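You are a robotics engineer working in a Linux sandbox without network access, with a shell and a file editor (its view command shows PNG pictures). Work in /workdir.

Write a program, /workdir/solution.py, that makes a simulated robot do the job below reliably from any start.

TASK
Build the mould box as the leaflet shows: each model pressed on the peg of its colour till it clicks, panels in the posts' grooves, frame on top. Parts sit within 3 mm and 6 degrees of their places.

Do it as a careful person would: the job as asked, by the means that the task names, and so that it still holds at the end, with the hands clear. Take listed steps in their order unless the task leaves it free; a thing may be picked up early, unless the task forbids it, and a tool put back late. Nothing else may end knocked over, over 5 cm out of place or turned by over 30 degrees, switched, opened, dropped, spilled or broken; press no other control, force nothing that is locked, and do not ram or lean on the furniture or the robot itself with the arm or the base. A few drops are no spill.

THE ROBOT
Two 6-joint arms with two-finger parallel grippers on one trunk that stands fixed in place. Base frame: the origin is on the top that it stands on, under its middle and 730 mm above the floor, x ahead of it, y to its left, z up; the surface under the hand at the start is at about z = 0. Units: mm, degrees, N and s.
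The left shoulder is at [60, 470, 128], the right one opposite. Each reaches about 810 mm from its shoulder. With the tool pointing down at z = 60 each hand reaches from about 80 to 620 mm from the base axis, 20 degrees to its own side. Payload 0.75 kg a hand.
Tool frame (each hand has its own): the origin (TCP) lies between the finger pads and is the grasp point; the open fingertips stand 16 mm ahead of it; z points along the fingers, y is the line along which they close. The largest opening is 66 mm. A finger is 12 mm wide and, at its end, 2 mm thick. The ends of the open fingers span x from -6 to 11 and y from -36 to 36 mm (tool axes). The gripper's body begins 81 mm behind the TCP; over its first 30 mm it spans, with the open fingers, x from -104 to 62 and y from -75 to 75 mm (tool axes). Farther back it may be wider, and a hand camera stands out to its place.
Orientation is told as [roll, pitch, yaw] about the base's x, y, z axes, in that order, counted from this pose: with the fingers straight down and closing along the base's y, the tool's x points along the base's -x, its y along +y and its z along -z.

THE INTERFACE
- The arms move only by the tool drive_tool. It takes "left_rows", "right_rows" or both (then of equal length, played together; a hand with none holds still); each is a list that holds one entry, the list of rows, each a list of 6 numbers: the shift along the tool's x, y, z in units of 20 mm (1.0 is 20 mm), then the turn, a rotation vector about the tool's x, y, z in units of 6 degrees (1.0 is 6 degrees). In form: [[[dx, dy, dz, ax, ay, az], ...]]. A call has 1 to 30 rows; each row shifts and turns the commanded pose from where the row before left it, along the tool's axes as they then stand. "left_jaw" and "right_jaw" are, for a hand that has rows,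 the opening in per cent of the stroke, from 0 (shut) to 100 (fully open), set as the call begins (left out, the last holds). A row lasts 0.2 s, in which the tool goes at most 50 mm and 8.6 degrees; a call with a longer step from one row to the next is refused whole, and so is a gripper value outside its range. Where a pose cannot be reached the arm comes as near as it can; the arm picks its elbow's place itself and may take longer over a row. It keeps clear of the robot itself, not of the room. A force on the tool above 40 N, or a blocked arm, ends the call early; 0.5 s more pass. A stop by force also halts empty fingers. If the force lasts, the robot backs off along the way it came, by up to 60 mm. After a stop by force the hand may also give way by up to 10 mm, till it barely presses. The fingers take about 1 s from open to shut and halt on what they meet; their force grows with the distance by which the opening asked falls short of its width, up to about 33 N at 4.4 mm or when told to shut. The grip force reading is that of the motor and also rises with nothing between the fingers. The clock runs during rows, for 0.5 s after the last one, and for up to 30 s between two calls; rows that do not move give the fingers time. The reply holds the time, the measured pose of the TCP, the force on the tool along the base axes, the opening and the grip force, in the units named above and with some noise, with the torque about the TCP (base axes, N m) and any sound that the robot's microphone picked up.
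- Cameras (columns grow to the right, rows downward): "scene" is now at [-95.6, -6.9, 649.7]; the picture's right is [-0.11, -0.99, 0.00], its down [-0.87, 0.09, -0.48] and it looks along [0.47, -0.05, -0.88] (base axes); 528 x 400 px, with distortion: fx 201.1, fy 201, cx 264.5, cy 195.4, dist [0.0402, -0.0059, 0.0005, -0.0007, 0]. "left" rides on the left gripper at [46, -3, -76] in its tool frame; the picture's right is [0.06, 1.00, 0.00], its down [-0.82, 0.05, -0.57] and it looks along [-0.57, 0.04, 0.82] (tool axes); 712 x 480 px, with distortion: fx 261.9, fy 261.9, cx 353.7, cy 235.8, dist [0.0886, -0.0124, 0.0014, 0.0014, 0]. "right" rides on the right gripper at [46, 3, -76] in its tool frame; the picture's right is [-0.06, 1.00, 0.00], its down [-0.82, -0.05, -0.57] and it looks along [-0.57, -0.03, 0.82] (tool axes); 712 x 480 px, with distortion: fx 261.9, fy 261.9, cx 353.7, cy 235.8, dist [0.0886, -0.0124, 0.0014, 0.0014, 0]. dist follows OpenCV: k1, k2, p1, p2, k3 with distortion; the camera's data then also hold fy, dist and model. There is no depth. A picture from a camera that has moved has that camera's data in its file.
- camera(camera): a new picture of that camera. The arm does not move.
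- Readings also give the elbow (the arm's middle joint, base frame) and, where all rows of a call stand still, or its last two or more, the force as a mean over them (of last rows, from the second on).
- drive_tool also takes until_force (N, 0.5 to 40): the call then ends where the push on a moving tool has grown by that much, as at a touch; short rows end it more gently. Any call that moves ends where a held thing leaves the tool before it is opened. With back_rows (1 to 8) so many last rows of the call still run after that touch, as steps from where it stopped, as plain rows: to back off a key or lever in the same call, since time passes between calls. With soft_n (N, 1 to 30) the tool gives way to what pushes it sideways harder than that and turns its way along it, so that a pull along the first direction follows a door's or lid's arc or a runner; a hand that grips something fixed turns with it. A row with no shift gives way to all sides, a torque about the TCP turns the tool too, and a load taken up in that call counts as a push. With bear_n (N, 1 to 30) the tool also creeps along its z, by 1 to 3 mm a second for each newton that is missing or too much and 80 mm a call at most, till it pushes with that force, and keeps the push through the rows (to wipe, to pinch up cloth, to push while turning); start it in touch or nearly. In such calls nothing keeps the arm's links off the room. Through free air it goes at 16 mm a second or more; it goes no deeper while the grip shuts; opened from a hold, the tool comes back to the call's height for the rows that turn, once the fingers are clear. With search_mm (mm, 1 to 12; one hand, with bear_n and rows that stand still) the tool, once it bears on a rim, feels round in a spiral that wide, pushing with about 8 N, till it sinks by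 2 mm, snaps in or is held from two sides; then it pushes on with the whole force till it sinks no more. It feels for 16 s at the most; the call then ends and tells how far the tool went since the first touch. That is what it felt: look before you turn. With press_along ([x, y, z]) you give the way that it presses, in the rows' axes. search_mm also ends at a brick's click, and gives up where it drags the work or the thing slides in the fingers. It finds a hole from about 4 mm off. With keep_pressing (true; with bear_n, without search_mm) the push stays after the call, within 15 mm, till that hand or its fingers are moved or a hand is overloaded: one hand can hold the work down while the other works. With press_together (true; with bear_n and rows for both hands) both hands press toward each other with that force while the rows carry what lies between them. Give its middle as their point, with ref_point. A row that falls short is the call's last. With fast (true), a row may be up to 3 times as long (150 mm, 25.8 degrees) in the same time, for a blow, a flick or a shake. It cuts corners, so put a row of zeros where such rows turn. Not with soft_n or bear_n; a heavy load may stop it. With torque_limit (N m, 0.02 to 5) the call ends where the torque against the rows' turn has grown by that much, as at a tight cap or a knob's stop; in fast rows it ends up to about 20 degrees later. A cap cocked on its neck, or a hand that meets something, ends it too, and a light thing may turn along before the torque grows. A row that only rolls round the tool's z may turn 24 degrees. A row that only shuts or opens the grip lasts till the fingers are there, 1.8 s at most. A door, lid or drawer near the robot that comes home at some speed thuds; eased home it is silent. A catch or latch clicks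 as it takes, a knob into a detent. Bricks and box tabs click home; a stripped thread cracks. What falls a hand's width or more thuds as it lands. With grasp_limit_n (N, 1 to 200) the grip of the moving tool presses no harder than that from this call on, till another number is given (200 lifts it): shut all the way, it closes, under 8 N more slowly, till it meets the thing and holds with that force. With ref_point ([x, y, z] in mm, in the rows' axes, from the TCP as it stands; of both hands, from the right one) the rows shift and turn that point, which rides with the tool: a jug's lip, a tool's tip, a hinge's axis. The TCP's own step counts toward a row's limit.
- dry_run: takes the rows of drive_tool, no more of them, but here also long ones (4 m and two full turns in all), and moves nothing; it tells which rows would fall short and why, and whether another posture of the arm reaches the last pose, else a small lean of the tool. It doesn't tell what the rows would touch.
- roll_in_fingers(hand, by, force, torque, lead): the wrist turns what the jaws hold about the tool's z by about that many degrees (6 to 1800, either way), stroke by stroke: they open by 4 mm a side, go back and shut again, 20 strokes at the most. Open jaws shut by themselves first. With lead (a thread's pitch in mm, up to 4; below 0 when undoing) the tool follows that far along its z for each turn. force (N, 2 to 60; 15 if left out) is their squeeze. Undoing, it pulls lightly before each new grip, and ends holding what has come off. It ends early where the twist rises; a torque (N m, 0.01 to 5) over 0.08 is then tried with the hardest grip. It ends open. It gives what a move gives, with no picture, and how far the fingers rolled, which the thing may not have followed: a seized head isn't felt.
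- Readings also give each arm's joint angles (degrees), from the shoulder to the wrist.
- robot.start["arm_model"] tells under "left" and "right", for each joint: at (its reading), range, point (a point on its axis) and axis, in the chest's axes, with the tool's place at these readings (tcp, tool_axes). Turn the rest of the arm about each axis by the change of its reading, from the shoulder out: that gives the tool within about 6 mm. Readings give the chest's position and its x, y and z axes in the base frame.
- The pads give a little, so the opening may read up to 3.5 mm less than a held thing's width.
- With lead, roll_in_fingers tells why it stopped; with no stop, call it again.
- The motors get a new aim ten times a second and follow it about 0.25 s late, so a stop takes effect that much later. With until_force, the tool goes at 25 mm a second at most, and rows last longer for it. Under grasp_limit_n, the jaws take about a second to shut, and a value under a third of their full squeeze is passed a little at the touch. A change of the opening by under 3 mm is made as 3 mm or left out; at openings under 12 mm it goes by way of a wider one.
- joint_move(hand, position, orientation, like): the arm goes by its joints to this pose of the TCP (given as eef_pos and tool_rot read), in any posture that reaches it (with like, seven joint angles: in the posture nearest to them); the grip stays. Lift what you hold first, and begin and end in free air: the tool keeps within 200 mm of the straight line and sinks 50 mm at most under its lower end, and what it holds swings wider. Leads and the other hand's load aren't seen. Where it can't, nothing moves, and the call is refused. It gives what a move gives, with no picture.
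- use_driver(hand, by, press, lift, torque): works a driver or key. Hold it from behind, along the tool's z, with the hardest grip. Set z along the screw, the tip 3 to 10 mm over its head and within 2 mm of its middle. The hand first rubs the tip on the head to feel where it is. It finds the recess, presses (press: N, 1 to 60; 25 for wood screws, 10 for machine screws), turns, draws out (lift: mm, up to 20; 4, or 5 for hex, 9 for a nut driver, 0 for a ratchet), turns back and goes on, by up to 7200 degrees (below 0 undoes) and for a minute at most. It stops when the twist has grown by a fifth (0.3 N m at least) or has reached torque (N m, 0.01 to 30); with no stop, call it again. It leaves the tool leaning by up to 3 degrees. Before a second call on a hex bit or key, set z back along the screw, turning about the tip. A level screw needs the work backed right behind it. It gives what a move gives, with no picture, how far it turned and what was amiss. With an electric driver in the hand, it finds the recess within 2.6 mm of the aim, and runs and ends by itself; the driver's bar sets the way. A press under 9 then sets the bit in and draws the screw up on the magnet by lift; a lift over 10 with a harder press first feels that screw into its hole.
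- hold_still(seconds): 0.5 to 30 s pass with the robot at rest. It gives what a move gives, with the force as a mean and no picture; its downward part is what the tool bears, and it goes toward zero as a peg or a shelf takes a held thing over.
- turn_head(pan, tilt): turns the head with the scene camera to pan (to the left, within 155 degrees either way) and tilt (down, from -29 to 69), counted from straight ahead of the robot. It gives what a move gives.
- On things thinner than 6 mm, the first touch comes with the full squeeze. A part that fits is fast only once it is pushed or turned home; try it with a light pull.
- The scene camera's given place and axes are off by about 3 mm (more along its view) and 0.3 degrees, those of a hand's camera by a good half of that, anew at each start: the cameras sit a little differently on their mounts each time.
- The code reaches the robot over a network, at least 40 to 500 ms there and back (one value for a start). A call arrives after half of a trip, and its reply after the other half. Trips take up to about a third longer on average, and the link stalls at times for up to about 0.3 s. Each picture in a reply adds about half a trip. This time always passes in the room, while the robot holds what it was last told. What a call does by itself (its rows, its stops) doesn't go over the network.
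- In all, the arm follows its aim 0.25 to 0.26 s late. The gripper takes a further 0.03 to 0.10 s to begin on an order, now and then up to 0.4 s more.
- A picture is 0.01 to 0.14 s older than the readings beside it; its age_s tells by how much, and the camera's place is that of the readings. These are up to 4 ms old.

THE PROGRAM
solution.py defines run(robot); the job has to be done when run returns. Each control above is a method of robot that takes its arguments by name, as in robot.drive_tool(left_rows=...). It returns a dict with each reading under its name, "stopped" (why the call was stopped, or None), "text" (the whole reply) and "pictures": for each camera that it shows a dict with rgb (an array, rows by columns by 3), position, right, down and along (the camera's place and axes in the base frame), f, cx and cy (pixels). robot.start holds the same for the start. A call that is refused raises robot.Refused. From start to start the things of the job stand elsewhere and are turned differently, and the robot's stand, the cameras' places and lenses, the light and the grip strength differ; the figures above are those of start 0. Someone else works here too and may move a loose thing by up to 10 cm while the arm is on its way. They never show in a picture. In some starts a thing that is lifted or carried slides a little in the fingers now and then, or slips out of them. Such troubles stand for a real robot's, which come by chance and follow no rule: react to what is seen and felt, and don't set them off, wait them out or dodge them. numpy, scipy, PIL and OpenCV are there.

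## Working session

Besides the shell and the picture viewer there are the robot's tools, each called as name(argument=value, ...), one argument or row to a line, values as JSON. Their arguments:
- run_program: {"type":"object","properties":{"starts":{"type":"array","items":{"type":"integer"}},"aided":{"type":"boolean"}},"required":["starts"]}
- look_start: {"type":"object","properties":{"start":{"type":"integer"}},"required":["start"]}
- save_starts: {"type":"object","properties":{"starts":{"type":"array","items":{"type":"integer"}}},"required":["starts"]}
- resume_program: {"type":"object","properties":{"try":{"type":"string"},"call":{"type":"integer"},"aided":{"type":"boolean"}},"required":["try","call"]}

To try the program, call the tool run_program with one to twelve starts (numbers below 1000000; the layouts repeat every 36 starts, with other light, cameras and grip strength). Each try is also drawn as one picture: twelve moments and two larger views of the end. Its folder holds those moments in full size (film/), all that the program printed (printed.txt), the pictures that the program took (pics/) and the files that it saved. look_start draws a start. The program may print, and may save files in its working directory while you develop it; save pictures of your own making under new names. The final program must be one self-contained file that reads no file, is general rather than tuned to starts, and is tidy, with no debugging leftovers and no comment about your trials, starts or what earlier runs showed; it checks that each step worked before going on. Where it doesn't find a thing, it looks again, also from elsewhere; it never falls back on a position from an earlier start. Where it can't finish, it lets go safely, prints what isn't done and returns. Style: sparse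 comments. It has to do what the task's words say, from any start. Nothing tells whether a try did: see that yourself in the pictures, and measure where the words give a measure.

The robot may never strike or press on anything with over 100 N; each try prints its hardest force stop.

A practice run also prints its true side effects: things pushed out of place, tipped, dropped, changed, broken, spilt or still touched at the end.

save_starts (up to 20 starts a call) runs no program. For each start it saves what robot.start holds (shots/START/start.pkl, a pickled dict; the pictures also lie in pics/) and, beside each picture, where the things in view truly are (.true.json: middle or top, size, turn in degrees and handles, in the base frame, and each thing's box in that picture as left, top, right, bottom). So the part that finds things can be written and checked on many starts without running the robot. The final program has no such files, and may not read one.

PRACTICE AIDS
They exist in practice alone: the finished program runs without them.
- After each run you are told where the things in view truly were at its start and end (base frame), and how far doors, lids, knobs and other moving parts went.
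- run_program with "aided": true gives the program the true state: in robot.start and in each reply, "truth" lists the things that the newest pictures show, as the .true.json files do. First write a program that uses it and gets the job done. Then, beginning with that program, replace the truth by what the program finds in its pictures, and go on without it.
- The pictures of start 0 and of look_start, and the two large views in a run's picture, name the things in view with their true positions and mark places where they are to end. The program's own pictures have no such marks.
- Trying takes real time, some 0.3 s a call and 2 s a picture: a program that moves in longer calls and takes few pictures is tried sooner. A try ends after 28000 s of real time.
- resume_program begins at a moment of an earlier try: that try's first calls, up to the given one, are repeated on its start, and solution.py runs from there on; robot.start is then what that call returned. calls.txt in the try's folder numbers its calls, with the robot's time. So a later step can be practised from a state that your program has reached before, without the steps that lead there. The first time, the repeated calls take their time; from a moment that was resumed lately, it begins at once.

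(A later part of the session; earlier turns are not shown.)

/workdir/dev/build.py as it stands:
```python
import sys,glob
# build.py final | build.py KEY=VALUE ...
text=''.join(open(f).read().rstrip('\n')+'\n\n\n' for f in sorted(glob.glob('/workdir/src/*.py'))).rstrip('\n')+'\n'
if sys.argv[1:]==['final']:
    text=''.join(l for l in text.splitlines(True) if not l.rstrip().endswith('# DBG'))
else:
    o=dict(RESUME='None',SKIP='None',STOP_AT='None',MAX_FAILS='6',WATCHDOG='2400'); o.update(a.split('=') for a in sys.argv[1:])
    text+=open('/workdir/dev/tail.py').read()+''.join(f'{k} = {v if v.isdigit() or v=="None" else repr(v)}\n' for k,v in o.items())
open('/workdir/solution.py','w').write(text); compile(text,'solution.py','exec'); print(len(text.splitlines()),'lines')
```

```bash
cd /workdir; cat src/i_job.py | grep -v '# DBG$'
```

```text
# ---------------------------------------------------------------- the job

LEANING = [rx(a) @ ry(-b) for a in (0, 8) for b in (0, 8)]  # a post upright, and pushed away from its grooves


def on_corner(corner, inset, z, tilt):
    """A post leaning over one corner of its foot, with that corner so far inside the socket's."""
    across = np.array([*corner, 0.0])
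    lean = twist(np.r_[0, 0, 0, np.cross((0, 0, tilt), across) / norm(across)])
    return shift(*(11.5 - inset) * across[:2], z) @ lean @ shift(*-11 * across)


def on_end(half, beyond, z, drop, near=0.0, far=0.0):
    """A panel whose end at half is so far beyond its place and lower by drop; near and far set the ends aside."""
    yaw, tilt = np.degrees(np.arcsin(np.array([near - far, drop]) / 2 / half))
    return shift(half + np.sign(half) * beyond, near, z) @ rz(yaw) @ ry(tilt) @ shift(-half)


class Job(Bench):
    def see_seat(self, arm, place):
        view = self.look(arm)
        self.check_hold(view, arm)
        return self.see_base(view) @ place

    def handiest(self, arm, options, poses_of, need=1.0):
        """The options that the arm can carry out, the easiest first."""
        space, thing = self.space(arm), arm.held
        costs = [space.rate(np.array(poses_of(option)) @ inv(thing.local), thing.grip.width, 0, need).max()
                 for option in options]
        return [options[i] for i in np.argsort(costs) if np.isfinite(costs[i])]

    def enter_straight(self, arm, seat, attempt):
        """Straight down, then round the place in light touches, till the tips of pegs or pins lead the part in."""
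        thing, entry = arm.held, arm.held.kind.entry
        aims = [shift(*rz(137.5 * k)[:2, 0] * 0.5 * k ** 0.5) @ seat for k in range(attempt, attempt + 9, 2)]
        self.bring(arm, shift(z=entry + 4) @ aims[0], 0.9)
        for aim in aims:
            self.lead(arm, [shift(z=min(change(seat, thing.T)[2], entry) - 4.5) @ aim], pace=2.5, free=False)
            if change(seat, thing.T)[2] < entry - 3:
                return self.lead(arm, [shift(*change(seat, thing.T)[:2], -1) @ seat], pace=2.5, free=False)

    def enter_socket(self, arm, seat, attempt):
        """A post dips one corner into the socket, slides into the socket's corner and rights itself there."""
        corners = self.handiest(arm, list(rectangle(1, 1)), lambda corner: [seat @ on_corner(corner, 0, 4, 10)])
        if not corners or attempt > 3:
            return self.enter_straight(arm, seat, attempt - 4 * bool(corners))
        corner = corners[attempt % min(len(corners), 2)]
        inset, over, push = 3.5 + attempt / 2, 1.5 + attempt / 2, seat[:3, :2] @ corner * 0.6
        self.bring(arm, seat @ on_corner(corner, inset, SOCKET + 4, 10), 1.2)
        self.lead(arm, [seat @ on_corner(corner, inset, SOCKET - 7.5, 10)], pace=3, free=False)
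        righting = [seat @ on_corner(corner, -over, 0.5, 9), seat @ on_corner(corner, -0.5, -1, 2)]
        self.lead(arm, righting, pace=1.5, free=False, push=push)
        self.lead(arm, [shift(z=-2) @ seat], pace=2, free=False)

    def enter_grooves(self, arm, seat, attempt):
        """A panel finds each groove from the side, where the posts give way, before it goes down."""
        thing = arm.held
        halves = [thing.kind.shape.high[0], thing.kind.shape.low[0]]
        halves = self.handiest(arm, halves, lambda half: [seat @ on_end(half, 0, 45, 21)]) or halves
        half = halves[attempt % len(halves)]
        self.lead(arm, [seat @ on_end(half, -9, 62, 21)])
        self.bring(arm, seat @ on_end(half, -9, 45, 21), 1.2)
        sweep = [(beyond, 45, 21, y, -y) for beyond, y in ((-3.5, 0), (-2.5, 3.5), (-1.5, -3.5), (-0.5, 3), (1, 0))]
        sweep += [(6.5, 46, 10), (7, 45, 0)]
        self.lead(arm, [seat @ on_end(half, *step) for step in sweep], pace=2.5, free=False)
        sweep = [(3.5, 45, 0), (2.5, 45, 3.5), (1.5, 45, -4), (0.5, 44, 4), (0, 41, -3), (0, 37, 1.5), (0, 33, 0)]
        self.lead(arm, [seat @ on_end(half, beyond, z, 0, far=y) for beyond, z, y in sweep], pace=1.5, free=False)
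        if change(seat, thing.T)[2] < 40 and abs(self.check_hold(self.look(arm), arm)) < 4:
            self.lead(arm, [shift(z=-2) @ seat], pace=5, free=False)

    def press_home(self, arm, seat):
        """Presses a model till it clicks or slides in the fingers, easing off side loads; other parts lightly."""
        thing, sideways, model = arm.held, np.zeros(2), arm.held.kind in MODELS
        for force in range(5, 36, 5) if model else (4, 8):
            sunk = change(seat, thing.T)[2] < (-1.8 if model else force / 3.3)
            if arm.clicked or sunk or arm.force[2] > 18 or norm(arm.force) > 29:
                break
            arm.bear(thing.local[:3, 3], force, sideways)
            sideways += 0.35 * arm.force[:2] * (norm(arm.force[:2]) > 6)

    def is_home(self, arm, seat, attempt):
        """A panel, which the camera sees edge-on, may hang lower or farther along in the fingers than it seems."""
        kind, off = arm.held.kind, untwist(inv(seat) @ arm.held.T)
        if kind in MODELS:
            return arm.clicked
        height, along = (3.2 + 1.5 * min(attempt, 2), 10) if kind in PANELS else (3.2, 4)
        return off[2] < height and norm(off[:2] / (along, 4)) < 1 and norm(off[3:]) < 5

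    def insert(self, arm, index):
        thing = arm.held
        kind, place = thing.kind, thing.kind.seats[index]
        enter = self.enter_socket if kind is POST else self.enter_grooves if kind in PANELS else self.enter_straight
        short = 56 if kind is POST else 20 if kind in MODELS else 0
        self.travel(self.use(arm.sign), shift(z=kind.entry + 20) @ self.base.T @ place @ inv(thing.local), short=short)
        if short:
            view = self.look(arm)
            if view.edges(BASE.shape, self.base.T, [self.base])[3].sum() > 500:
                self.see_base(view)
            self.lead(arm, [shift(z=kind.entry + 20) @ self.base.T @ place], pace=12)
        for attempt in range(4 if kind in PANELS else 6):
            seat = self.see_seat(arm, place)
            if not self.handiest(arm, [shift(z=-3.8 * (kind in MODELS)) @ self.base.T @ place], lambda T: [T], -2):
                break
            arm.clicked = False
            try:
                enter(arm, seat, attempt)
            except Unreachable:
                break
            if change(seat, thing.T)[2] < min(kind.entry - 2, 6):
                self.press_home(arm, seat)
            if self.is_home(arm, seat, attempt):
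                thing.seat = index
                self.let_go(arm, self.base.T @ place, self.base)
                return self.check_wall(thing) if kind in PANELS else self.check_seated(self.look(arm), thing)
            arm.relax()
            self.lead(arm, [shift(z=kind.entry + 18 - change(seat, thing.T)[2]) @ thing.T], free=False)
        thing.regrip = True
        raise Trouble(f"the {kind.name} won't go into its place as it is held")

    def seen_seated(self, view, base, thing):
        """Whether the picture shows the part in its seat, and its fit."""
        seat = base @ thing.kind.seats[thing.seat]
        leans = LEANING if thing.kind is POST else LEANING[:1]
        found = best_of(fit([view], thing.kind.shape, seat @ T, (2, 2, 3, 3, 3, 3), [thing]) for T in leans)
        off = change(seat, found.T)
        in_place = norm(off[:2]) < 3 and abs(off[2]) < 5 and norm(off[3:]) < 5
        return in_place and found.share > 0.7 * thing.kind.sure, found

    def check_seated(self, view, thing):
        """A part that neither this view nor another shows in its seat has to be taken again."""
        kind, (good, found) = thing.kind, self.seen_seated(view, self.see_base(view), thing)
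        if not good:
            view = self.view_of(thing.middle, 75 + kind.shape.radius, [arm.q for arm in self.arms])
            good, found = self.seen_seated(view, self.see_base(view), thing)
        if good and not (kind is POST and self.weigh_grooves(view, thing, found.T)):
            return
        thing.seat = None
        if found.share < FAIR:
            self.things.remove(thing)
            raise Lost(f"the {kind.name} isn't in its place")
        if not good:
            thing.put(found.T, self.base)
        raise Trouble(f"the {kind.name} isn't sitting right")

    def check_wall(self, panel):
        """A panel that has missed a groove stands high and wedges its posts apart."""
        view = self.view_of(panel.middle, 75 + panel.kind.shape.radius, [])
        base = self.see_base(view)
        for post in sorted(self.of_kind(POST), key=lambda post: norm(post.middle - panel.middle))[:2]:
            found = self.seen_seated(view, base, post)[1]
            if found.share > FAIR and angle_between(found.T[:3, 2], base[:3, 2]) > 5:
                panel.seat = None
                panel.put(shift(z=5) @ panel.T, self.base)
                raise Trouble(f"the {panel.kind.name} has missed a groove")
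        self.check_seated(view, panel)

    def inspect(self):
        """Looks the walls over from up to three sides, then closely at each part not yet seen in its seat."""
        doubtful, shun = [thing for thing in self.things if thing.seat is not None and thing.kind not in MODELS], []
        while doubtful and len(shun) < 3:
            view = self.view_of(self.base.middle + (0, 0, 45), 130, shun)
            base = self.see_base(view)
            doubtful = [thing for thing in doubtful if not self.seen_seated(view, base, thing)[0]]
        for thing in doubtful:
            self.attempt(self.check_seated, view, thing)

    def deliver(self, arm, carry):
        thing = arm.held
        if carry.onward:
            self.pass_over(arm, carry)
        elif carry.seat is None:
            self.set_down(self.use(arm.sign), carry.goal)
        else:
            seat = self.base.T @ thing.kind.seats[carry.seat]
            thing.local, thing.taken = (T @ inv(carry.goal) @ seat for T in (thing.local, thing.taken))
            self.insert(arm, carry.seat)

    def advance(self, kind):
        """Takes one part of this kind a step nearer to its seat."""
        waiting = [thing for thing in self.of_kind(kind) if thing.seat is None]
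        if not waiting:
            raise Lost(f"no {kind.name} is in sight")
        thing = max(waiting, key=lambda part: (part.holder in self.arms, part.holder is self.base, -part.setbacks // 3,
                                               part.studied and not part.holder, abs(part.middle[1])))
        try:
            if not thing.studied and not thing.holder:
                self.study(thing)
            carry = self.plan(thing)
            if thing.holder in self.arms:
                return self.deliver(thing.holder, carry) if carry else self.put_away(thing.holder)
            if not carry:
                thing.studied = thing.holder is not None
                raise Trouble(f"no way to bring the {kind.name} to its place")
            self.deliver(self.pick(thing, carry), carry)
        except Trouble:
            thing.setbacks += 1
            raise

    def prepare(self):
        for arm, kind in zip(self.arms, (FRAME, RACK)):
            if not arm.calibrated:
                self.calibrate(arm, [self.base, self.the(kind)][::arm.sign])

    def undone(self, kinds=ORDER):
        return [kind for kind in kinds if sum(thing.seat is not None for thing in self.of_kind(kind)) < len(kind.seats)]

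    def attempt(self, step, *arguments):
        """Runs a step, after a look round if something was lost; tells whether it went well."""
        try:
            if self.unsure:
                self.look_round()
                self.unsure = False
            step(*arguments)
            return True
        except Exception as trouble:
            print(trouble)
            self.unsure |= isinstance(trouble, (Lost, Dropped))
            if isinstance(trouble, Unreachable):
                trouble.arm.shunned.append(trouble.q)
            if isinstance(trouble, Dropped):
                self.things.remove(trouble.arm.held)
                trouble.arm.held = None
            return False

    def assemble(self, kinds):
        """Seats these kinds in their order, as long as the tries last; tells whether all are in."""
        tries = {kind: 9 + 4 * len(kind.seats) for kind in kinds}
        while (left := self.undone(kinds)) and tries[left[0]]:
            tries[left[0]] -= 1
            self.attempt(self.advance, left[0])
        return not left

    def withdraw(self):
        """Sets down what the hands still hold and parks them."""
        self.unsure = False
        for arm in self.arms:
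            if arm.held and not any(arm.held is None or self.attempt(self.put_away, arm) for _ in range(2)):
                arm.held = None
                self.attempt(arm.jaws, 66)
        for arm in self.arms:
            any(self.attempt(self.park, arm) for _ in range(3))

    def build(self):
        if any(self.attempt(self.prepare) for _ in range(5)) and self.assemble(ORDER[:-1]):
            self.attempt(self.inspect)
            self.assemble(ORDER)
        self.withdraw()
        left = ", ".join(kind.name for kind in self.undone())
        print(f"Not done: {left}" if left else "The mould box is built.")


def run(robot):
    Job(robot).build()
```

```bash
cd /workdir; cat src/f_arm.py | grep -v '# DBG$'; sed -n 1,45p src/c_parts.py; sed -n 75,210p src/c_parts.py
```

```text
# ---------------------------------------------------------------- the arms

PLAY = np.array([0.09, 1.08, 0.39, 0.11, 0.08, 0.07])  # degrees that a joint trails its command
SCATTER = np.array([0.07, 0.2, 0.16, 0.15, 0.13, 0.2])  # how far it ends from where it is sent
# degrees that a joint sags, per metre of lever of the elbow, the wrist, the TCP and a point beside it
SAG = np.array([[0, 0, 0, 0], [0.37, 1.83, 0.8, 0], [0, 1.46, 0.17, 0],
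                [0, 0, 2.7, -0.7], [0, 0, 1.66, -0.43], [0, 0, 1.58, -1.58]])
STIFFNESS = np.array([43, 255, 230, 78, 37, 10])  # N m per radian
ROW = np.array([20, 20, 20, 6, 6, 6])


class Dropped(Trouble):
    """The part is no longer between the fingers."""

    def __init__(self, arm):
        super().__init__(f"the {arm.held.kind.name} slipped out of the fingers")
        self.arm = arm


class Unreachable(Trouble):
    """The arm can't take the posture q."""

    def __init__(self, arm, q):
        super().__init__(f"the {arm.side} arm can't get there")
        self.arm, self.q = arm, q


def eased(count):
    t = np.linspace(0, 1, count + 1)[1:]
    return 0.35 * t + 0.65 * t * t * (3 - 2 * t)


class Arm:
    """One arm. Its joints read with offsets and trail their commands; q and T are its true posture and tool pose."""

    def __init__(self, robot, side):
        self.robot, self.side, self.sign = robot, side, 1 if side == "right" else -1
        self.offsets, self.bias, self.play = np.zeros(6), np.zeros(6), PLAY.copy()
        self.doubt = np.array([np.diag([0.004 + 0.03 * p * p, 0.02 * p * p]) for p in PLAY])
        self.held, self.opening, self.parked, self.calibrated = None, 66, False, False
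        self.clicked, self.shunned = False, []
        self.take(robot.start)
        facing = (inv(self.T) @ camera_pose(robot.start["pictures"][side]))[:3, :3]
        self.mount = self.nominal_mount = pose(facing, (46.5, 2.8 * self.sign, -76))
        self.command = self.reading
        self.anchor()

    @property
    def q(self):
        return self.reading + self.offsets

    @property
    def T(self):
        return forward(self.sign, self.q)

    @property
    def span(self):
        """The fingers' opening, to the nearest millimetre."""
        return round(max(self.width, 0))

    def take(self, reply):
        """Merges the told pose and the told joint angles into one reading."""
        R = Rotation.from_euler("xyz", reply[self.side + "_tool_rot"], degrees=True).as_matrix()
        self.told = pose(R, reply[self.side + "_eef_pos"]) @ DOWN
        q = np.delete(reply[self.side + "_joint angles"], 2)
        J, weight = jacobian(self.sign, q, self.told[:3, 3]), np.repeat([0.15, 0.2], 3)
        miss = change(forward(self.sign, q), self.told)
        self.reading = q + np.linalg.solve(J.T @ (J * weight[:, None]) + np.eye(6), J.T @ (weight * miss))
        self.force = np.array(reply.get(self.side + "_mean force", reply[self.side + "_force"]))
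        self.width = reply[self.side + "_grip_width"]
        self.clicked |= any(sound in str(reply.get("heard")) for sound in ("snap", "click"))

    def anchor(self):
        """Sets the robot's command to where the tool is, so that it is known."""
        turned = Rotation.from_matrix((self.told @ DOWN)[:3, :3]).as_euler("xyz", degrees=True)
        with contextlib.suppress(self.robot.Refused):
            reply = self.robot.joint_move(hand=self.side, position=self.told[:3, 3].tolist(),
                                          orientation=turned.tolist())
            self.command = inverse(self.sign, self.told)
            self.take(reply)

    def drive(self, commands, opening=None):
        path = [self.command]
        for command in commands:
            step = untwist(inv(forward(self.sign, path[-1])) @ forward(self.sign, command))
            path += list(np.linspace(path[-1], command, int(max(norm(step[:3]) / 48, norm(step[3:]) / 8.4)) + 2)[1:])
        poses = forward(self.sign, path)
        rows = [(untwist(step) / ROW).round(7).tolist() for step in inv(poses[:-1]) @ poses[1:]]
        self.opening = self.opening if opening is None else opening
        jaw = {} if opening is None else {self.side + "_jaw": float(opening / 0.66)}
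        for first in range(0, len(rows), 30):
            reply = self.robot.drive_tool(**{self.side + "_rows": [rows[first:first + 30]]}, **jaw)
            self.take(reply)
            self.command = inverse(self.sign, self.told) if reply["stopped"] else path[min(first + 30, len(rows))]
            jaw = {}
            if not reply["stopped"] and "out of reach" in reply["text"]:
                self.anchor()
                raise Unreachable(self, commands[-1] + self.offsets)
            if self.held and (self.width < 0.4 * self.held.gripped or "left the tool" in str(reply["stopped"])):
                raise Dropped(self)
            if reply["stopped"]:
                raise Trouble(f"the {self.side} arm was stopped: {reply['stopped']}")

    def holding(self, q):
        """The command that keeps a posture, in the middle of each joint's play."""
        _, _, elbow, _, wrist, tool = links(self.sign, q)
        levers = [np.degrees(jacobian(self.sign, q, T[:3, 3])[2]) / 1000
                  for T in (elbow, wrist, tool, tool @ shift(100))]
        return q - self.offsets + self.bias + (SAG.T * levers).sum(0)

    def send(self, postures, opening=None, free=True, bend=0.0):
        """Passes through the postures with each joint led by its play, and takes the lead back at the end."""
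        commands, way, steps = [], np.zeros(6), np.diff([self.q, *postures], axis=0)
        if within_limits(np.array(postures)).min() < min(within_limits(self.q), -6) - 0.5:
            raise Unreachable(self, postures[-1])
        for posture, step in zip(postures, steps):
            way = np.where(abs(step) > 2e-3, np.sign(step), way)
            commands.append(self.holding(posture) + way * self.play + bend)
        last = commands[-1]
        self.drive(commands + [last, last, last - way * self.play], opening)
        if free:
            self.learn(posture - self.q, way, steps)

    def learn(self, short, way, steps):
        """Corrects each joint's sag and play by how far it fell short."""
        gone = abs(steps.sum(0))
        for j in np.flatnonzero(way):
            doubt = self.doubt[j] + np.diag([1, 0.25]) * (0.1 + PLAY[j]) ** 2 * (0.002 + min(norm(gone), 60) / 3000)
            H = np.array([1, way[j]])
            gain = doubt @ H / (H @ doubt @ H + (0.08 + SCATTER[j]) ** 2 + (0.06 * steps[-1, j]) ** 2)
            self.doubt[j] = doubt - np.outer(gain, H @ doubt)
            self.bias[j], self.play[j] = np.array([self.bias[j], self.play[j]]) + gain * np.clip(short[j], -0.6, 0.6)
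        self.play = np.clip(self.play, 0.3 * PLAY, 2 * PLAY)

    def jaws(self, opening):
        self.drive([self.command], opening)

    def follow(self, legs, opening=None):
        """Goes along each leg (postures), slowing at the corners."""
        postures = []
        for leg in legs:
            leg = np.vstack([np.linspace(a, b, 12, endpoint=False) for a, b in zip(leg, leg[1:])] + [leg[-1]])
            T = forward(self.sign, leg)
            turns = Rotation.from_matrix(T[1:, :3, :3] @ T[:-1, :3, :3].transpose(0, 2, 1)).magnitude()
            effort = np.maximum(norm(np.diff(T[:, :3, 3], axis=0), axis=1) / 30, np.degrees(turns) / 6.2)
            effort = np.r_[0, np.cumsum(np.maximum(effort, abs(np.diff(leg, axis=0)).max(1) / 7))]
            if effort[-1] > 0.05:
                stops = eased(int(effort[-1]) + 2) * effort[-1]
                postures += list(np.array([np.interp(stops, effort, joint) for joint in leg.T]).T)
        self.send(postures or [self.q], opening)

    def bend(self, point, force):
        """How far each joint's spring has to be wound for a point of the tool to exert the force."""
        return np.degrees(np.degrees(force @ jacobian(self.sign, self.q, apply(self.T, point))[:3]) / 1000 / STIFFNESS)

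    def glide(self, goals, point, pace=7, free=True, push=(0, 0, 0)):
        """Takes a point of the tool in straight lines through the places that the goals give it."""
        at, postures = shift(*point), []
        levers = norm(jacobian(self.sign, self.q, apply(self.T, point))[:3], axis=0)
        stops = [T @ at for T in [self.T, *goals]]
        for start, end in zip(stops, stops[1:]):
            whole = change(start, end)
            swept = levers @ abs(inverse(self.sign, end @ inv(at)) - inverse(self.sign, start @ inv(at)))
            shares = eased(int(max(norm(whole[:3]) / pace, norm(whole[3:]) / 3, swept / 5 / pace)) + 1)
            postures += [inverse(self.sign, nudge(start, whole * t) @ inv(at)) for t in shares]
        self.send(postures, free=free, bend=self.bend(point, np.array(push)))

    def settle(self, goal, point, weight, tolerance):
        """Brings a point of the tool close to where the goal has it, sparing joints whose help isn't worth their play.

        weight: what a millimetre along, and a degree round, each of the world's axes counts for."""
        at, weight = shift(*point), np.array(weight)
        for _ in range(4):
            miss = change(self.T @ at, goal @ at) * weight
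            if norm(miss) < tolerance:
                break
            if norm(miss) > 5:
                self.glide([goal], point)
                continue
            J, options = jacobian(self.sign, self.q, apply(self.T, point)) * weight[:, None], []
            for used in itertools.product((1, 0), repeat=6):
                A = J * used
                step, risk = np.linalg.solve(A.T @ A + 1e-3 * np.eye(6), A.T @ miss), SCATTER * norm(A, axis=0)
                options.append((norm(miss - A @ step) ** 2 + risk @ risk + 0.02 * step @ step, step))
            step = min(options, key=lambda option: option[0])[1]
            if not step.any():
                break
            self.send([self.q + step])

    def bear(self, point, force, sideways=(0, 0)):
        self.glide([shift(z=-0.5) @ self.T], point, free=False, push=(*sideways, -force))

    def relax(self):
        self.send([self.q], free=False)


def calibration(arm, sightings, marks):
    """Joint offsets, the camera's seat and the marks' places that best explain what the hand's camera saw."""

    def unpack(x):
        places = {mark: nudge(T, np.r_[d[:3], 0, 0, d[3]])
                  for (mark, T), d in zip(marks.items(), x[12:].reshape(-1, 4))}
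        return x[:6], arm.nominal_mount @ twist(x[6:12]), places

    def misses(x):
        offsets, mount, places = unpack(x)
        return np.concatenate([weight @ change(forward(arm.sign, reading + offsets) @ mount @ seen, places[mark])
                               for mark, reading, seen, weight in sightings] + [x / spread])

    spread = np.r_[2, 2, 2, 3, 3, 4, 1.5, 1.5, 2.2, 0.3, 0.3, 0.3, np.tile([4, 4, 0.4, 1.5], len(marks))]
    solved = least_squares(misses, np.zeros(len(spread)), x_scale=spread, loss="soft_l1", f_scale=2, max_nfev=40)
    return *unpack(solved.x), norm(solved.fun[:6 * len(sightings)].reshape(-1, 6), axis=1)


# ---------------------------------------------------------------- the kit

BASE_TOP, SOCKET, PEG, PIN, WALL = 16.0, 10.0, 7.0, 9.0, 52.0
CORNERS = rectangle(70, 50)
PEGS = {"red": -38.0, "purple": 0.0, "yellow": 38.0}
PAD_MIDDLE, TIP = 2.5, 16.0
PIVOT = np.array([PAD_MIDDLE, 0, 10])  # round which a held part swings


class Grip:
    """The tool's pose on a part: the pads pinch at point, with the fingertips overhang beyond it.

    slack: how far the width met may differ; passing: it leaves the other hand room for a grip that seats the part."""

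    def __init__(self, point, turned, overhang, width, cost, slack=3.5, on_table=False, passing=False):
        self.T = shift(*point) @ turned @ DOWN @ shift(-PAD_MIDDLE, 0, overhang - TIP)
        self.width, self.cost, self.slack = width, cost, min(slack, 0.35 * width)
        self.opening, self.on_table, self.passing = min(width + 15, 66), on_table, passing

    def altered(self, **changes):
        other = copy.copy(self)
        vars(other).update(changes)
        return other


class Kind:
    """What is known of one sort of thing.

    rests: how it can lie on a level top; same: its symmetries; seats: its places on the base;
    entry: how far above a seat it begins to engage; patch: its colour, and that patch's radius and heights;
    makeshifts: grips for when none of the usual ones will do; sure: the share of its edges that a good fit shows."""

    def __init__(self, name, patch, shape, bulk, rests=(np.eye(4),), same=(np.eye(4),), grips=(), seats=(), entry=0.0,
                 makeshifts=(), sure=0.55):
        self.name, self.patch, self.shape, self.bulk, self.sure = name, patch, shape, bulk, sure
        lever = max(0.5, np.radians(norm(shape.high[:2])))
        self.weight = np.array([1, 1, 0.4, lever, lever, lever if len(shape.lines) else 0.03])
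        self.same, self.grips, self.seats, self.entry = np.array(same), grips, seats, entry
        narrow = [grip.altered(opening=grip.width + 7, cost=grip.cost + 1) for grip in [*grips, *makeshifts]]
        self.makeshifts = [*makeshifts] + narrow
        self.rests = []
        for R in rests:
            x, y, _ = apply(R, shape.middle)
            self.rests.append(shift(-x, -y, -apply(R, shape.corners)[:, 2].min()) @ R)



def post_kind():
    h, w, d, top = 11, 3.2, 6.1, WALL + SOCKET
    section = np.array([(-h, -h), (h, -h), (h, -w), (d, -w), (d, w), (h, w), (h, h),
                        (w, h), (w, d), (-w, d), (-w, h), (-h, h)])
    hulls = [block(-h, d, -h, d, 0, top), block(0, h, -h, -w, 0, top),
             block(-h, -w, 0, h, 0, top), block(w, h, w, h, 0, top)]
    pin = Lathe([(4.5, top), (4.5, top + PIN - 1.2), (3.3, top + PIN)])
    costs = {0: 0, -15: 0.2, -30: 0.6, -42: 1.2, -50: 2, 15: 0.6, 30: 1.8, 45: 2.6}
    grips = [Grip((0, 0, 51), rz(yaw) @ ry(lean), 9, 22, cost)
             for yaw in (0, 90, 180, 270) for lean, cost in costs.items()]
    lying = [Grip((0, 0, z), rz(yaw) @ ry(lean), 6, 22, 1) for yaw in (0, 90, 180, 270)
             for z, lean in ((53, -45), (53, 45), (53, -58), (53, 58), (50, 90), (50, -90),
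                             (31, 90), (31, -90), (10, 120), (10, -120))]
    return Kind("post", ("dark", 12, [12, 35, 58]), Shape(prism(section, 0, top, 2), hulls, [pin]),
                [box(-h, h, -h, h, 0, top), drum(4.5, top, top + PIN)],
                rests=[np.eye(4)] + [ry(90) @ rz(a) for a in (0, 90, 180, 270)], grips=grips,
                seats=[shift(*corner, -SOCKET) @ rz(90 * i) for i, corner in enumerate(CORNERS)],
                entry=SOCKET, makeshifts=lying)


def panel_kind(name, half, seats):
    extent = (-half, half, -2.5, 2.5, 0, WALL)
    costs = {0: 0, -15: 0.2, -30: 0.7, -42: 4.2, 15: 0.3, 30: 1, 42: 4.6}
    grips = [Grip((x, 0, WALL - 11), ry(lean), 9, 5, cost + (x / 20) ** 2)
             for x in (0, -18, 18, -33, 33) for lean, cost in costs.items()]
    by_corner = [Grip((half - 9, 0, WALL - 11), ry(lean) @ rz(back), 9, 5, 9, passing=True)
                 for lean in (42, 50) for back in (0, 180)]
    by_foot = [Grip((x, 0, 11), ry(180 + lean), 9, 5, 9, passing=True) for x in (0, -18, 18) for lean in (-15, 15)]
    across = [Grip((x, 0, WALL / 2), rx(90) @ ry(lean) @ rz(back), 1.6, WALL, 1 + abs(lean) / 20, on_table=True)
              for x in (0, -16, 16) for lean in (0, -20, 20) for back in (0, 180)]
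    shape = Shape(prism(rectangle(half, 2.5), 0, WALL, 3), [block(*extent)], grey=0.5)
    return Kind(name, ("blue", 40, [25]), shape, [box(*extent)], rests=(np.eye(4), rx(90)), same=(np.eye(4), rz(180)),
                grips=grips + by_corner, seats=seats, entry=WALL, makeshifts=across + by_foot, sure=0.62)


def frame_kind():
    top = 10.7
    pieces = [(12, 12, *corner) for corner in CORNERS]
    bars = [(58, 7, 0, 50), (58, 7, 0, -50), (7, 38, 70, 0), (7, 38, -70, 0)]
    lines = [prism(rectangle(*piece), 0, top, 3) for piece in pieces]
    lines += [circle(5.2, top, 16, *corner) for corner in CORNERS]
    lines += [outline(rectangle(*bar), z, 4) for bar in bars for z in (0.2, top - 0.2)]
    extents = [(x - hx, x + hx, y - hy, y + hy, 0, top) for hx, hy, x, y in pieces + bars]
    flip = shift(z=top) @ ry(180)
    grips = [Grip(point, rz(yaw + back) @ ry(lean), 3.2 - abs(lean) / 25, 14, cost + abs(lean) / 25)
             for point, yaw, cost in (((0, 50, 5), 0, 0), ((70, 0, 5), 90, 0.6))
             for back in (0, 180) for lean in (0, -15, 15, -28, 28)]
    shape = Shape(np.vstack(lines), [block(*extent) for extent in extents], grey=0.5)
    return Kind("frame", ("orange", 90, [9]), shape, [box(*extent) for extent in extents],
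                same=(np.eye(4), rz(180), flip, flip @ rz(180)), grips=grips,
                seats=[shift(z=WALL)], entry=PIN, sure=0.66)


def leaflet_kind():
    cells = [segment((0, y, 14), (0, y, 276), 10) for y in (-101, 1, 102)]
    cells += [segment((0, -200, 146), (0, 200, 146), 10)]
    squares = [outline(rectangle(*r), 0, 6)[:, [2, 1, 0, 5, 4, 3]] for r in ((149, 209, 155, 0), (36, 44, 70, -150))]
    lines = np.vstack(cells + squares)
    lean = ry(26.5)
    shape = Shape(np.c_[apply(lean, lines[:, :3]), apply(lean, lines[:, 3:])],
                  [apply(lean, block(0.3, 3, -211, 211, 0, 305))])
    return Kind("leaflet", None, shape, moved(lean, [box(-4, 110, -216, 216, 0, 310)]))


BASE, POST, FRAME, LEAFLET = base_kind(), post_kind(), frame_kind(), leaflet_kind()
POST_PIN = Shape(hulls=POST.shape.hulls[:4], lathes=POST.shape.lathes)
END_FOR_END = shift(z=WALL + SOCKET) @ rz(90) @ rx(180)
MODELS = [
    model_kind("cask", "purple", [(8, 0), (8, 9), (9.2, 9), (11.1, 11.5), (12.2, 18), (12.3, 26.2), (11, 33.5),
                                  (9.2, 35)], (79, 90, 101), 22, [drum(12.1, 0, 35)]),
    model_kind("buoy", "red", [(8, 0), (8, 9), (12.5, 12.2), (13.1, 16), (12.5, 19), (7.2, 21.8), (3.2, 33),
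                               (4.4, 34), (3, 39)], (90, 68, 114), 15.5, [drum(12.8, 0, 21), drum(6.5, 21, 39)]),
    model_kind("capstan", "yellow", [(8, 0), (8, 9), (12, 9), (12, 13), (8, 15), (6.1, 22.8), (7, 28), (11.3, 30.4),
                                     (11.1, 34), (6, 35.5)], (93,), 12, [drum(12, 0, 36)]),
]
LONG = panel_kind("long panel", 63.5, [shift(0, y) for y in (-50, 50)])
SHORT = panel_kind("short panel", 43.5, [shift(x) @ rz(90) for x in (-70, 70)])
PANELS = [LONG, SHORT]
ORDER = [*MODELS, POST, *PANELS, FRAME]
RACK = Kind("slotted block", ("blue", 70, [35]),
            Shape(prism(rectangle(36, 72), 0, 22, 4), [block(-36, 36, -72, 72, 0, 22)], grey=0.5),
            [box(-36, 36, -72, 72, 0, 22)], sure=0.7)
SLOTS = [(kind, shift(0, y, 8)) for kind, y in ((SHORT, -54), (SHORT, -18), (LONG, 18), (LONG, 54))]


# ---------------------------------------------------------------- the robot's own bulk

# a finger from its tip back: z, x from and to, y of the inner and the outer face
FINGER = np.array([(16, -1.5, 6.5, 0, 1.5), (-30, -19, 20, 3.5, 20), (-45, -25, 29, 4.5, 24),
                   (-55, -29, 32, 5.3, 25), (-64, -29, 30, 6, 25), (-75, -29, 22, 6, 25)])
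BODY = np.array([(x, y, -85, 19) for x in (-21, 0, 19) for y in np.linspace(-66, 66, 7)]
                + [(0, y, -103, 34) for y in (-52, -18, 18, 52)]
                + [(48, 0, -79, 19), (-87, 0, -119, 42), (-50, 0, -120, 27), (0, 0, -135, 46), (0, 0, -170, 48)])


def finger_shape(opening):
    one = np.array([(x, y + opening / 2, z) for z, *sizes in FINGER for x in sizes[:2] for y in sizes[2:]])
    return Shape(hulls=[one, one * [1, -1, 1]])


def finger_balls(opening):
    balls = []
    for z in (14.5, 11, 6, 0, -7, -15, -24, -34, -45, -57):
        x0, x1, y0, y1 = (np.interp(-z, -FINGER[:, 0], column) for column in FINGER.T[1:])
        r = (y1 - y0) / 2
        balls += [(x, side * (opening / 2 + y0 + r), z, r) for x in np.linspace(x0 + r, x1 - r, 3) for side in (1, -1)]
    return np.array(balls)


@functools.lru_cache(maxsize=None)
def hand_balls(opening):
    return np.vstack([finger_balls(opening), BODY])


def arm_balls(sign, q):
    """Centres and radii of balls round the upper arm (the first five), forearm and wrist."""
    _, shoulder, elbow, _, wrist, _ = links(sign, q)
    centres = [apply(shoulder, [(0, 0, 20), (0, 0, 110), (0, 0, 180), (0, 0, 250), (25, 0, 300)]),
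               apply(elbow, [(0, 0, z) for z in (0, 60, 120, 180, 240)]), apply(wrist, [(0, 0, 0)])]
    return np.concatenate(centres, -2), np.array([60, 36, 36, 36, 50, 52, 42, 36, 42, 46, 52.0])


PLINTH = [drum(68, 0, 150), box(-190, -40, -58, 58, 0, 75)]
PLINTH += [(rz(a) @ shift(z=10), np.array([102, 42, 10]), 0) for a in (0, 45, 90, 135)]
PLINTHS = moved(shift(60, -470), PLINTH) + moved(shift(60, 470), PLINTH)
# round the shoulders the robot refuses to take a hand, going by its readings
KEEP_OUT = [(shift(60, y, 37) @ rz(a), np.array([118 if a % 90 else 113, 46, 38]), 0)
            for y in (-470, 470) for a in (0, 45, 90, 135)]
MAST = [drum(50, 0, 70)] + moved(shift(z=50) @ ry(-9), [box(-30, 30, -30, 30, 0, 700)])
# beyond the working area, where the room's other things stand
SURROUNDINGS = [box(-300, 900, -900, -580, 0, 900), box(552, 900, -600, -270, 0, 135), box(585, 900, -600, 900, 0, 60),
                box(190, 600, 462, 900, 0, 70), box(470, 900, 520, 1000, 0, 270)]
```

```bash
cd /workdir; python3 dev/build.py final; python3 dev/lint.py; python3 dev/build.py MAX_FAILS=14 WATCHDOG=540; sed -n 1,200p dev/mock.py
```

```text
1997 lines
unused top: ['run']
unused attrs set()
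2176 lines
import sys,runpy,time
sys.path.insert(0,'/workdir/dev')
from plantest import *
COL={'base':(112,112,114),'post':(50,53,58),'cask':(95,70,135),'buoy':(135,50,45),'capstan':(140,122,55),'long panel':(45,78,100),'short panel':(45,78,100),'frame':(145,72,40),'slotted block':(125,98,65),'leaflet':(150,150,150)}
def facets(h):
    H=ConvexHull(h); return h[H.simplices],H.equations[:,:3]
_F={}
def render(cam,pic,items):
    k=2; w,h=pic['rgb'].shape[1::-1]; im=np.full((h*k,w*k,3),160,np.uint8); back=inv(cam)
    def poly(P,c):
        p=apply(back,P); out=[]
        for a,b in zip(p,np.roll(p,-1,0)):
            if a[2]>10: out.append(a)
            if (a[2]>10)!=(b[2]>10): out.append(a+(b-a)*(10-a[2])/(b[2]-a[2]))
        if len(out)<3: return
        p=np.array(out); uv=((p[:,:2]/p[:,2:]*[pic['f'],pic['fy']]+[pic['cx'],pic['cy']])+.5)*k-.5
        cv2.fillConvexPoly(im,(np.clip(uv,-3e4,3e4)*16).astype(np.int32),tuple(map(float,c)),cv2.LINE_8,4)
    poly(np.c_[rectangle(180,330,270,0),np.zeros(4)],(75,115,95))
    todo=[]
    for layer,T,hull,c in items:
        key=id(hull)
        if key not in _F: _F[key]=(hull,*facets(hull))
        _,tri,n=_F[key]; tri=tri@T[:3,:3].T+T[:3,3]; n=n@T[:3,:3].T
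        d=norm(tri.mean((0,1))-cam[:3,3]); vis=((cam[:3,3]-tri[:,0])*n).sum(1)>0
        for t,m in zip(tri[vis],n[vis]): todo.append(((layer,m[2]>.9 if layer==0 else 0,-d),t,np.array(c)*(.72+.28*m@[.25,.35,.9])))
    for _,t,c in sorted(todo,key=lambda e:e[0]): poly(t,c)
    im=cv2.resize(im,(w,h),interpolation=cv2.INTER_AREA)+np.random.normal(0,1.2,(h,w,3))
    return np.clip(im,0,255).astype(np.uint8)
DISCS=[(np.vstack([circle(12,z,24,x)[:,:3] for z in(0,.4)]),COL[n]) for x,n in((-38,'buoy'),(0,'cask'),(38,'capstan'))]
FLOOR=block(-95,95,-75,75,-15,-10); lean=ry(26.5)
BARS=[apply(lean,block(-.5,0,*e)) for e in[(y-1.5,y+1.5,14,276) for y in(-101,1,102)]+[(-200,200,144.5,147.5),(-194,-106,34,106)]]
class Robot:
    class Refused(Exception): pass
    def __init__(s,st,faults=''):
        s.first,_=start(st%36); s.W=world(st%36); s.rng=np.random.default_rng(st); s.faults=faults; s.t=0; s.n=0; s.text=''
        s.A={}
        for h,sg in(('left',-1),('right',1)):
            T=pose(Rotation.from_euler('xyz',s.first[h+'_tool_rot'],degrees=True).as_matrix(),s.first[h+'_eef_pos'])@DOWN
            s.A[h]=dict(sg=sg,C=T,q=inverse(sg,T),off=s.rng.normal(size=6)*[1,1,1,1.5,1.5,2.5],nom=inv(T)@camera_pose(s.first['pictures'][h]),err=twist(s.rng.normal(size=6)*[1.5,1.5,1.5,.15,.15,.15]),w=66.,held=None)
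        s.base=[w for w in s.W if w[0] is BASE][0]
        s.start=s.reply(); s.start['pictures']={c:s.shot(c) for c in('scene','left','right')}
    def true(s,a): return forward(a['sg'],a['q']+a['off'])
    def shot(s,c):
        pic=dict(s.first['pictures'][c]); pic['dist']=np.zeros(5); items=[]
        if c=='scene': cam=camera_pose(pic)
        else:
            a=s.A[c]; T=forward(a['sg'],a['q'])@a['nom']; cam=s.true(a)@a['nom']@a['err']
            pic.update(position=T[:3,3],right=T[:3,0],down=T[:3,1],along=T[:3,2]); items+=[(4,s.true(a),h,(35,35,35)) for h in finger_shape(max(a['w'],0)).hulls]
        for k,T,_ in s.W:
            items+=[(0 if k in(BASE,LEAFLET,RACK) else 2,T,h,COL[k.name]) for h in k.shape.hulls]
            if k is BASE: items+=[(-1,T,FLOOR,(95,95,95))]+[(1,T,h,c) for h,c in DISCS]
            if k is LEAFLET: items+=[(1,T,h,(70,70,70)) for h in BARS]
        pic['rgb']=render(cam,pic,items); return pic
    def reply(s,stopped=None):
        r=dict(time=round(s.t,1),stopped=stopped,text=s.text,pictures={},heard='snap' if s.text else None); s.text=''
        for h,a in s.A.items():
            T=forward(a['sg'],a['q']); r[h+'_eef_pos']=list(T[:3,3].round(1)); r[h+'_tool_rot']=list(Rotation.from_matrix((T@DOWN)[:3,:3]).as_euler('xyz',degrees=True).round(1))
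            r[h+'_force']=[0,0,0]; r[h+'_joint angles']=list(np.insert(a['q'],2,0).round(1)); r[h+'_grip_width']=a['w']
        return r
    def sunk(s,w):
        k,T,_=w; b=inv(s.base[1]); low=apply(T,k.shape.corners)[:,2].min()
        for S in k.seats:
            d=apply(b@T,k.shape.middle)-apply(S,k.shape.middle)
            if norm(d[:2])<1.3: return -d[2],True
            if norm(d[:2])<9: return k.entry-d[2],False
        return -low,False
    def step(s,a):
        c=inverse(a['sg'],a['C']); _,_,el,_,wr,tl=links(a['sg'],c)
        c=c-(SAG.T*[np.degrees(jacobian(a['sg'],c,T[:3,3])[2])/1000 for T in(el,wr,tl,tl@shift(100))]).sum(0)*1.03
        assert within_limits(c)>-9,('limit',c)
        old=a['q']; a['q']=np.clip(old,c-PLAY*1.03,c+PLAY*1.03)+s.rng.normal(size=6)*.01
        if a['held'] and not a.get('fresh'):
            w,local=a['held']; k=w[0]; T=s.true(a)@local; b=s.base[1]
            foot=lambda T:apply(T,k.shape.middle)-[0,0,1]*np.array(k.shape.middle) if k not in MODELS else T[:3,3]
            ds=[foot(T)-foot(b@S) for S in k.seats]; d=min(ds,key=lambda d:norm(d[:2])); fix=np.zeros(3)
            if norm(d[:2])<9 and d[2]<k.entry:
                if norm(d[:2])<.8 and d[2]<k.entry-.3: a['in']=True
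                if a.get('in'):
                    fix=-d*[1,1,d[2]<0]
                    if k in MODELS and d[2]<-4: s.text='snap'
                else: fix[2]=k.entry-d[2]
            else:
                a['in']=False; fix[2]=max(0,-apply(T,k.shape.corners)[:,2].min())
            if fix.any():
                J=jacobian(a['sg'],a['q']+a['off'],foot(T))[:3]; C=np.diag(np.array([1,1e-3 if norm(fix)<4 else 1,1,1,1,.1])/STIFFNESS)
                a['q']=a['q']+C@J.T@np.linalg.solve(J@C@J.T,fix)
        if a['held']: a['held'][0][1]=s.true(a)@a['held'][1]
    def drive_tool(s,**k):
        s.n+=1; s.t+=.7; stopped=None
        for h,a in s.A.items():
            rows=k.get(h+'_rows',[[]])[0]; assert len(rows)<=30; a['rows']=len(rows); a['T0']=s.true(a)
            if h+'_jaw' in k:
                assert 0<=k[h+'_jaw']<=100.0001
                a['w']=k[h+'_jaw']*.66; a['held']=None; T=s.true(a)
                if a['w']==0:
                    for w in s.W:
                        p=apply(inv(w[1])@T,[2.5,0,13])
                        if w[0].grips and Bulk(w[0].bulk).gap(p[None,None],np.zeros(1))[0]<2:
                            g=min(((norm(change(S@g.T,inv(w[1])@T)),i,S@g.T,g) for i,(S,g) in enumerate(itertools.product(w[0].same,w[0].grips+w[0].makeshifts))))
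                            e=untwist(inv(T)@w[1]@g[2]); 
                            if w[0] not in MODELS: w[1]=T@twist(e*[1,0,1,0,1,0])@inv(g[2])
                            a['held']=(w,inv(T)@w[1]); a['w']=g[3].width-1; a['fresh']=True; break
            if 'bear_n' in k and rows and a['held']:
                w,local=a['held']; b=s.base[1]
                S=min(w[0].seats,key=lambda S:norm(apply(inv(b)@w[1],w[0].shape.middle)-apply(S,w[0].shape.middle)))
                w[1]=shift(*(apply(b@S,w[0].shape.middle)-apply(w[1],w[0].shape.middle)))@w[1]; a['q']=inverse(a['sg'],w[1]@inv(local))-a['off']; s.text='sound: click'; rows=[]
            for row in rows:
                d=np.array(row)*ROW; assert norm(d[:3])<=50 and norm(d[3:])<=8.6,d
                a['C']=a['C']@twist(d); s.t+=.2; s.step(a)
            if rows and h+'_jaw' not in k: a['fresh']=False
            if a['held'] and len(rows)>8:
                w,local=a['held']
                if 's' in s.faults and s.rng.random()<.15: print('MOCK slide',w[0].name); a['held']=(w,shift(s.rng.normal()*2,0,4)@ry(s.rng.normal()*4)@local); s.step(a)
                if 'd' in s.faults and s.rng.random()<.1:
                    B=Bulk(bulk(s.W,w)+PLINTHS)
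                    for _ in range(200):
                        p=w[1][:3,3]*[1,1,0]+s.rng.normal(size=3)*[50,50,0]
                        if B.gap(p[None,None]+[0,0,8],np.array([w[0].shape.radius]))[0]>0: break
                    w[1]=shift(*p)@rz(s.rng.random()*360)@w[0].rests[0 if w[0] in MODELS else -1]; a['held']=None; a['w']=0; stopped='the held thing left'; print('MOCK drop',w[0].name,p)
            if 'm' in s.faults and len(rows)>8 and s.rng.random()<.02:
                loose=[w for w in s.W if w[0] in MODELS+[POST,FRAME,BASE] and not any(b['held'] and b['held'][0] is w for b in s.A.values()) and (w is s.base or norm(w[1][:2,3]-s.base[1][:2,3])>100)]
                w=loose[s.rng.integers(len(loose))]; fam=[v for v in s.W if v is w or w is s.base and norm(v[1][:2,3]-w[1][:2,3])<90 and not any(b['held'] and b['held'][0] is v for b in s.A.values())]
                B=Bulk(MAST+PLINTHS+SURROUNDINGS+[p for v in s.W if not any(v is f for f in fam) for p in moved(v[1],v[0].bulk)])
                for _ in range(30):
                    M=shift(*s.rng.uniform(-70,70,2))
                    if B.gap(apply(M@w[1],w[0].shape.corners)[None],np.zeros(1))[0]>15:
                        for v in fam: v[1]=M@v[1]
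                        print('MOCK move',w[0].name,M[:2,3]); break
        return s.reply(stopped)
    def joint_move(s,hand,position,orientation,like=None):
        a=s.A[hand]; a['C']=pose(Rotation.from_euler('xyz',orientation,degrees=True).as_matrix(),position)@DOWN; a['rows']=9; s.step(a); return s.reply()
    def hold_still(s,seconds): return s.reply()
    def turn_head(s,pan,tilt): return s.reply()
    def camera(s,camera):
        s.n+=1; p=s.shot(camera); cv2.imwrite(f'pics/{s.n:03d}_{camera}.png',p['rgb'][...,::-1]); return {'pictures':{camera:p}}
if __name__=='__main__':
    st=int(sys.argv[1]); d=f'/tmp/mock{st}'; os.system(f'rm -rf {d}; mkdir -p {d}/pics'); os.chdir(d)
    r=Robot(st,''.join(sys.argv[2:])); runpy.run_path('/workdir/solution.py')['run'](r)
    for k,T,_ in r.W:
        if k.seats: print(k.name,min(norm(apply(inv(r.base[1])@T,k.shape.middle)-apply(S,k.shape.middle)) for S in k.seats).round(1),end='; ')
```

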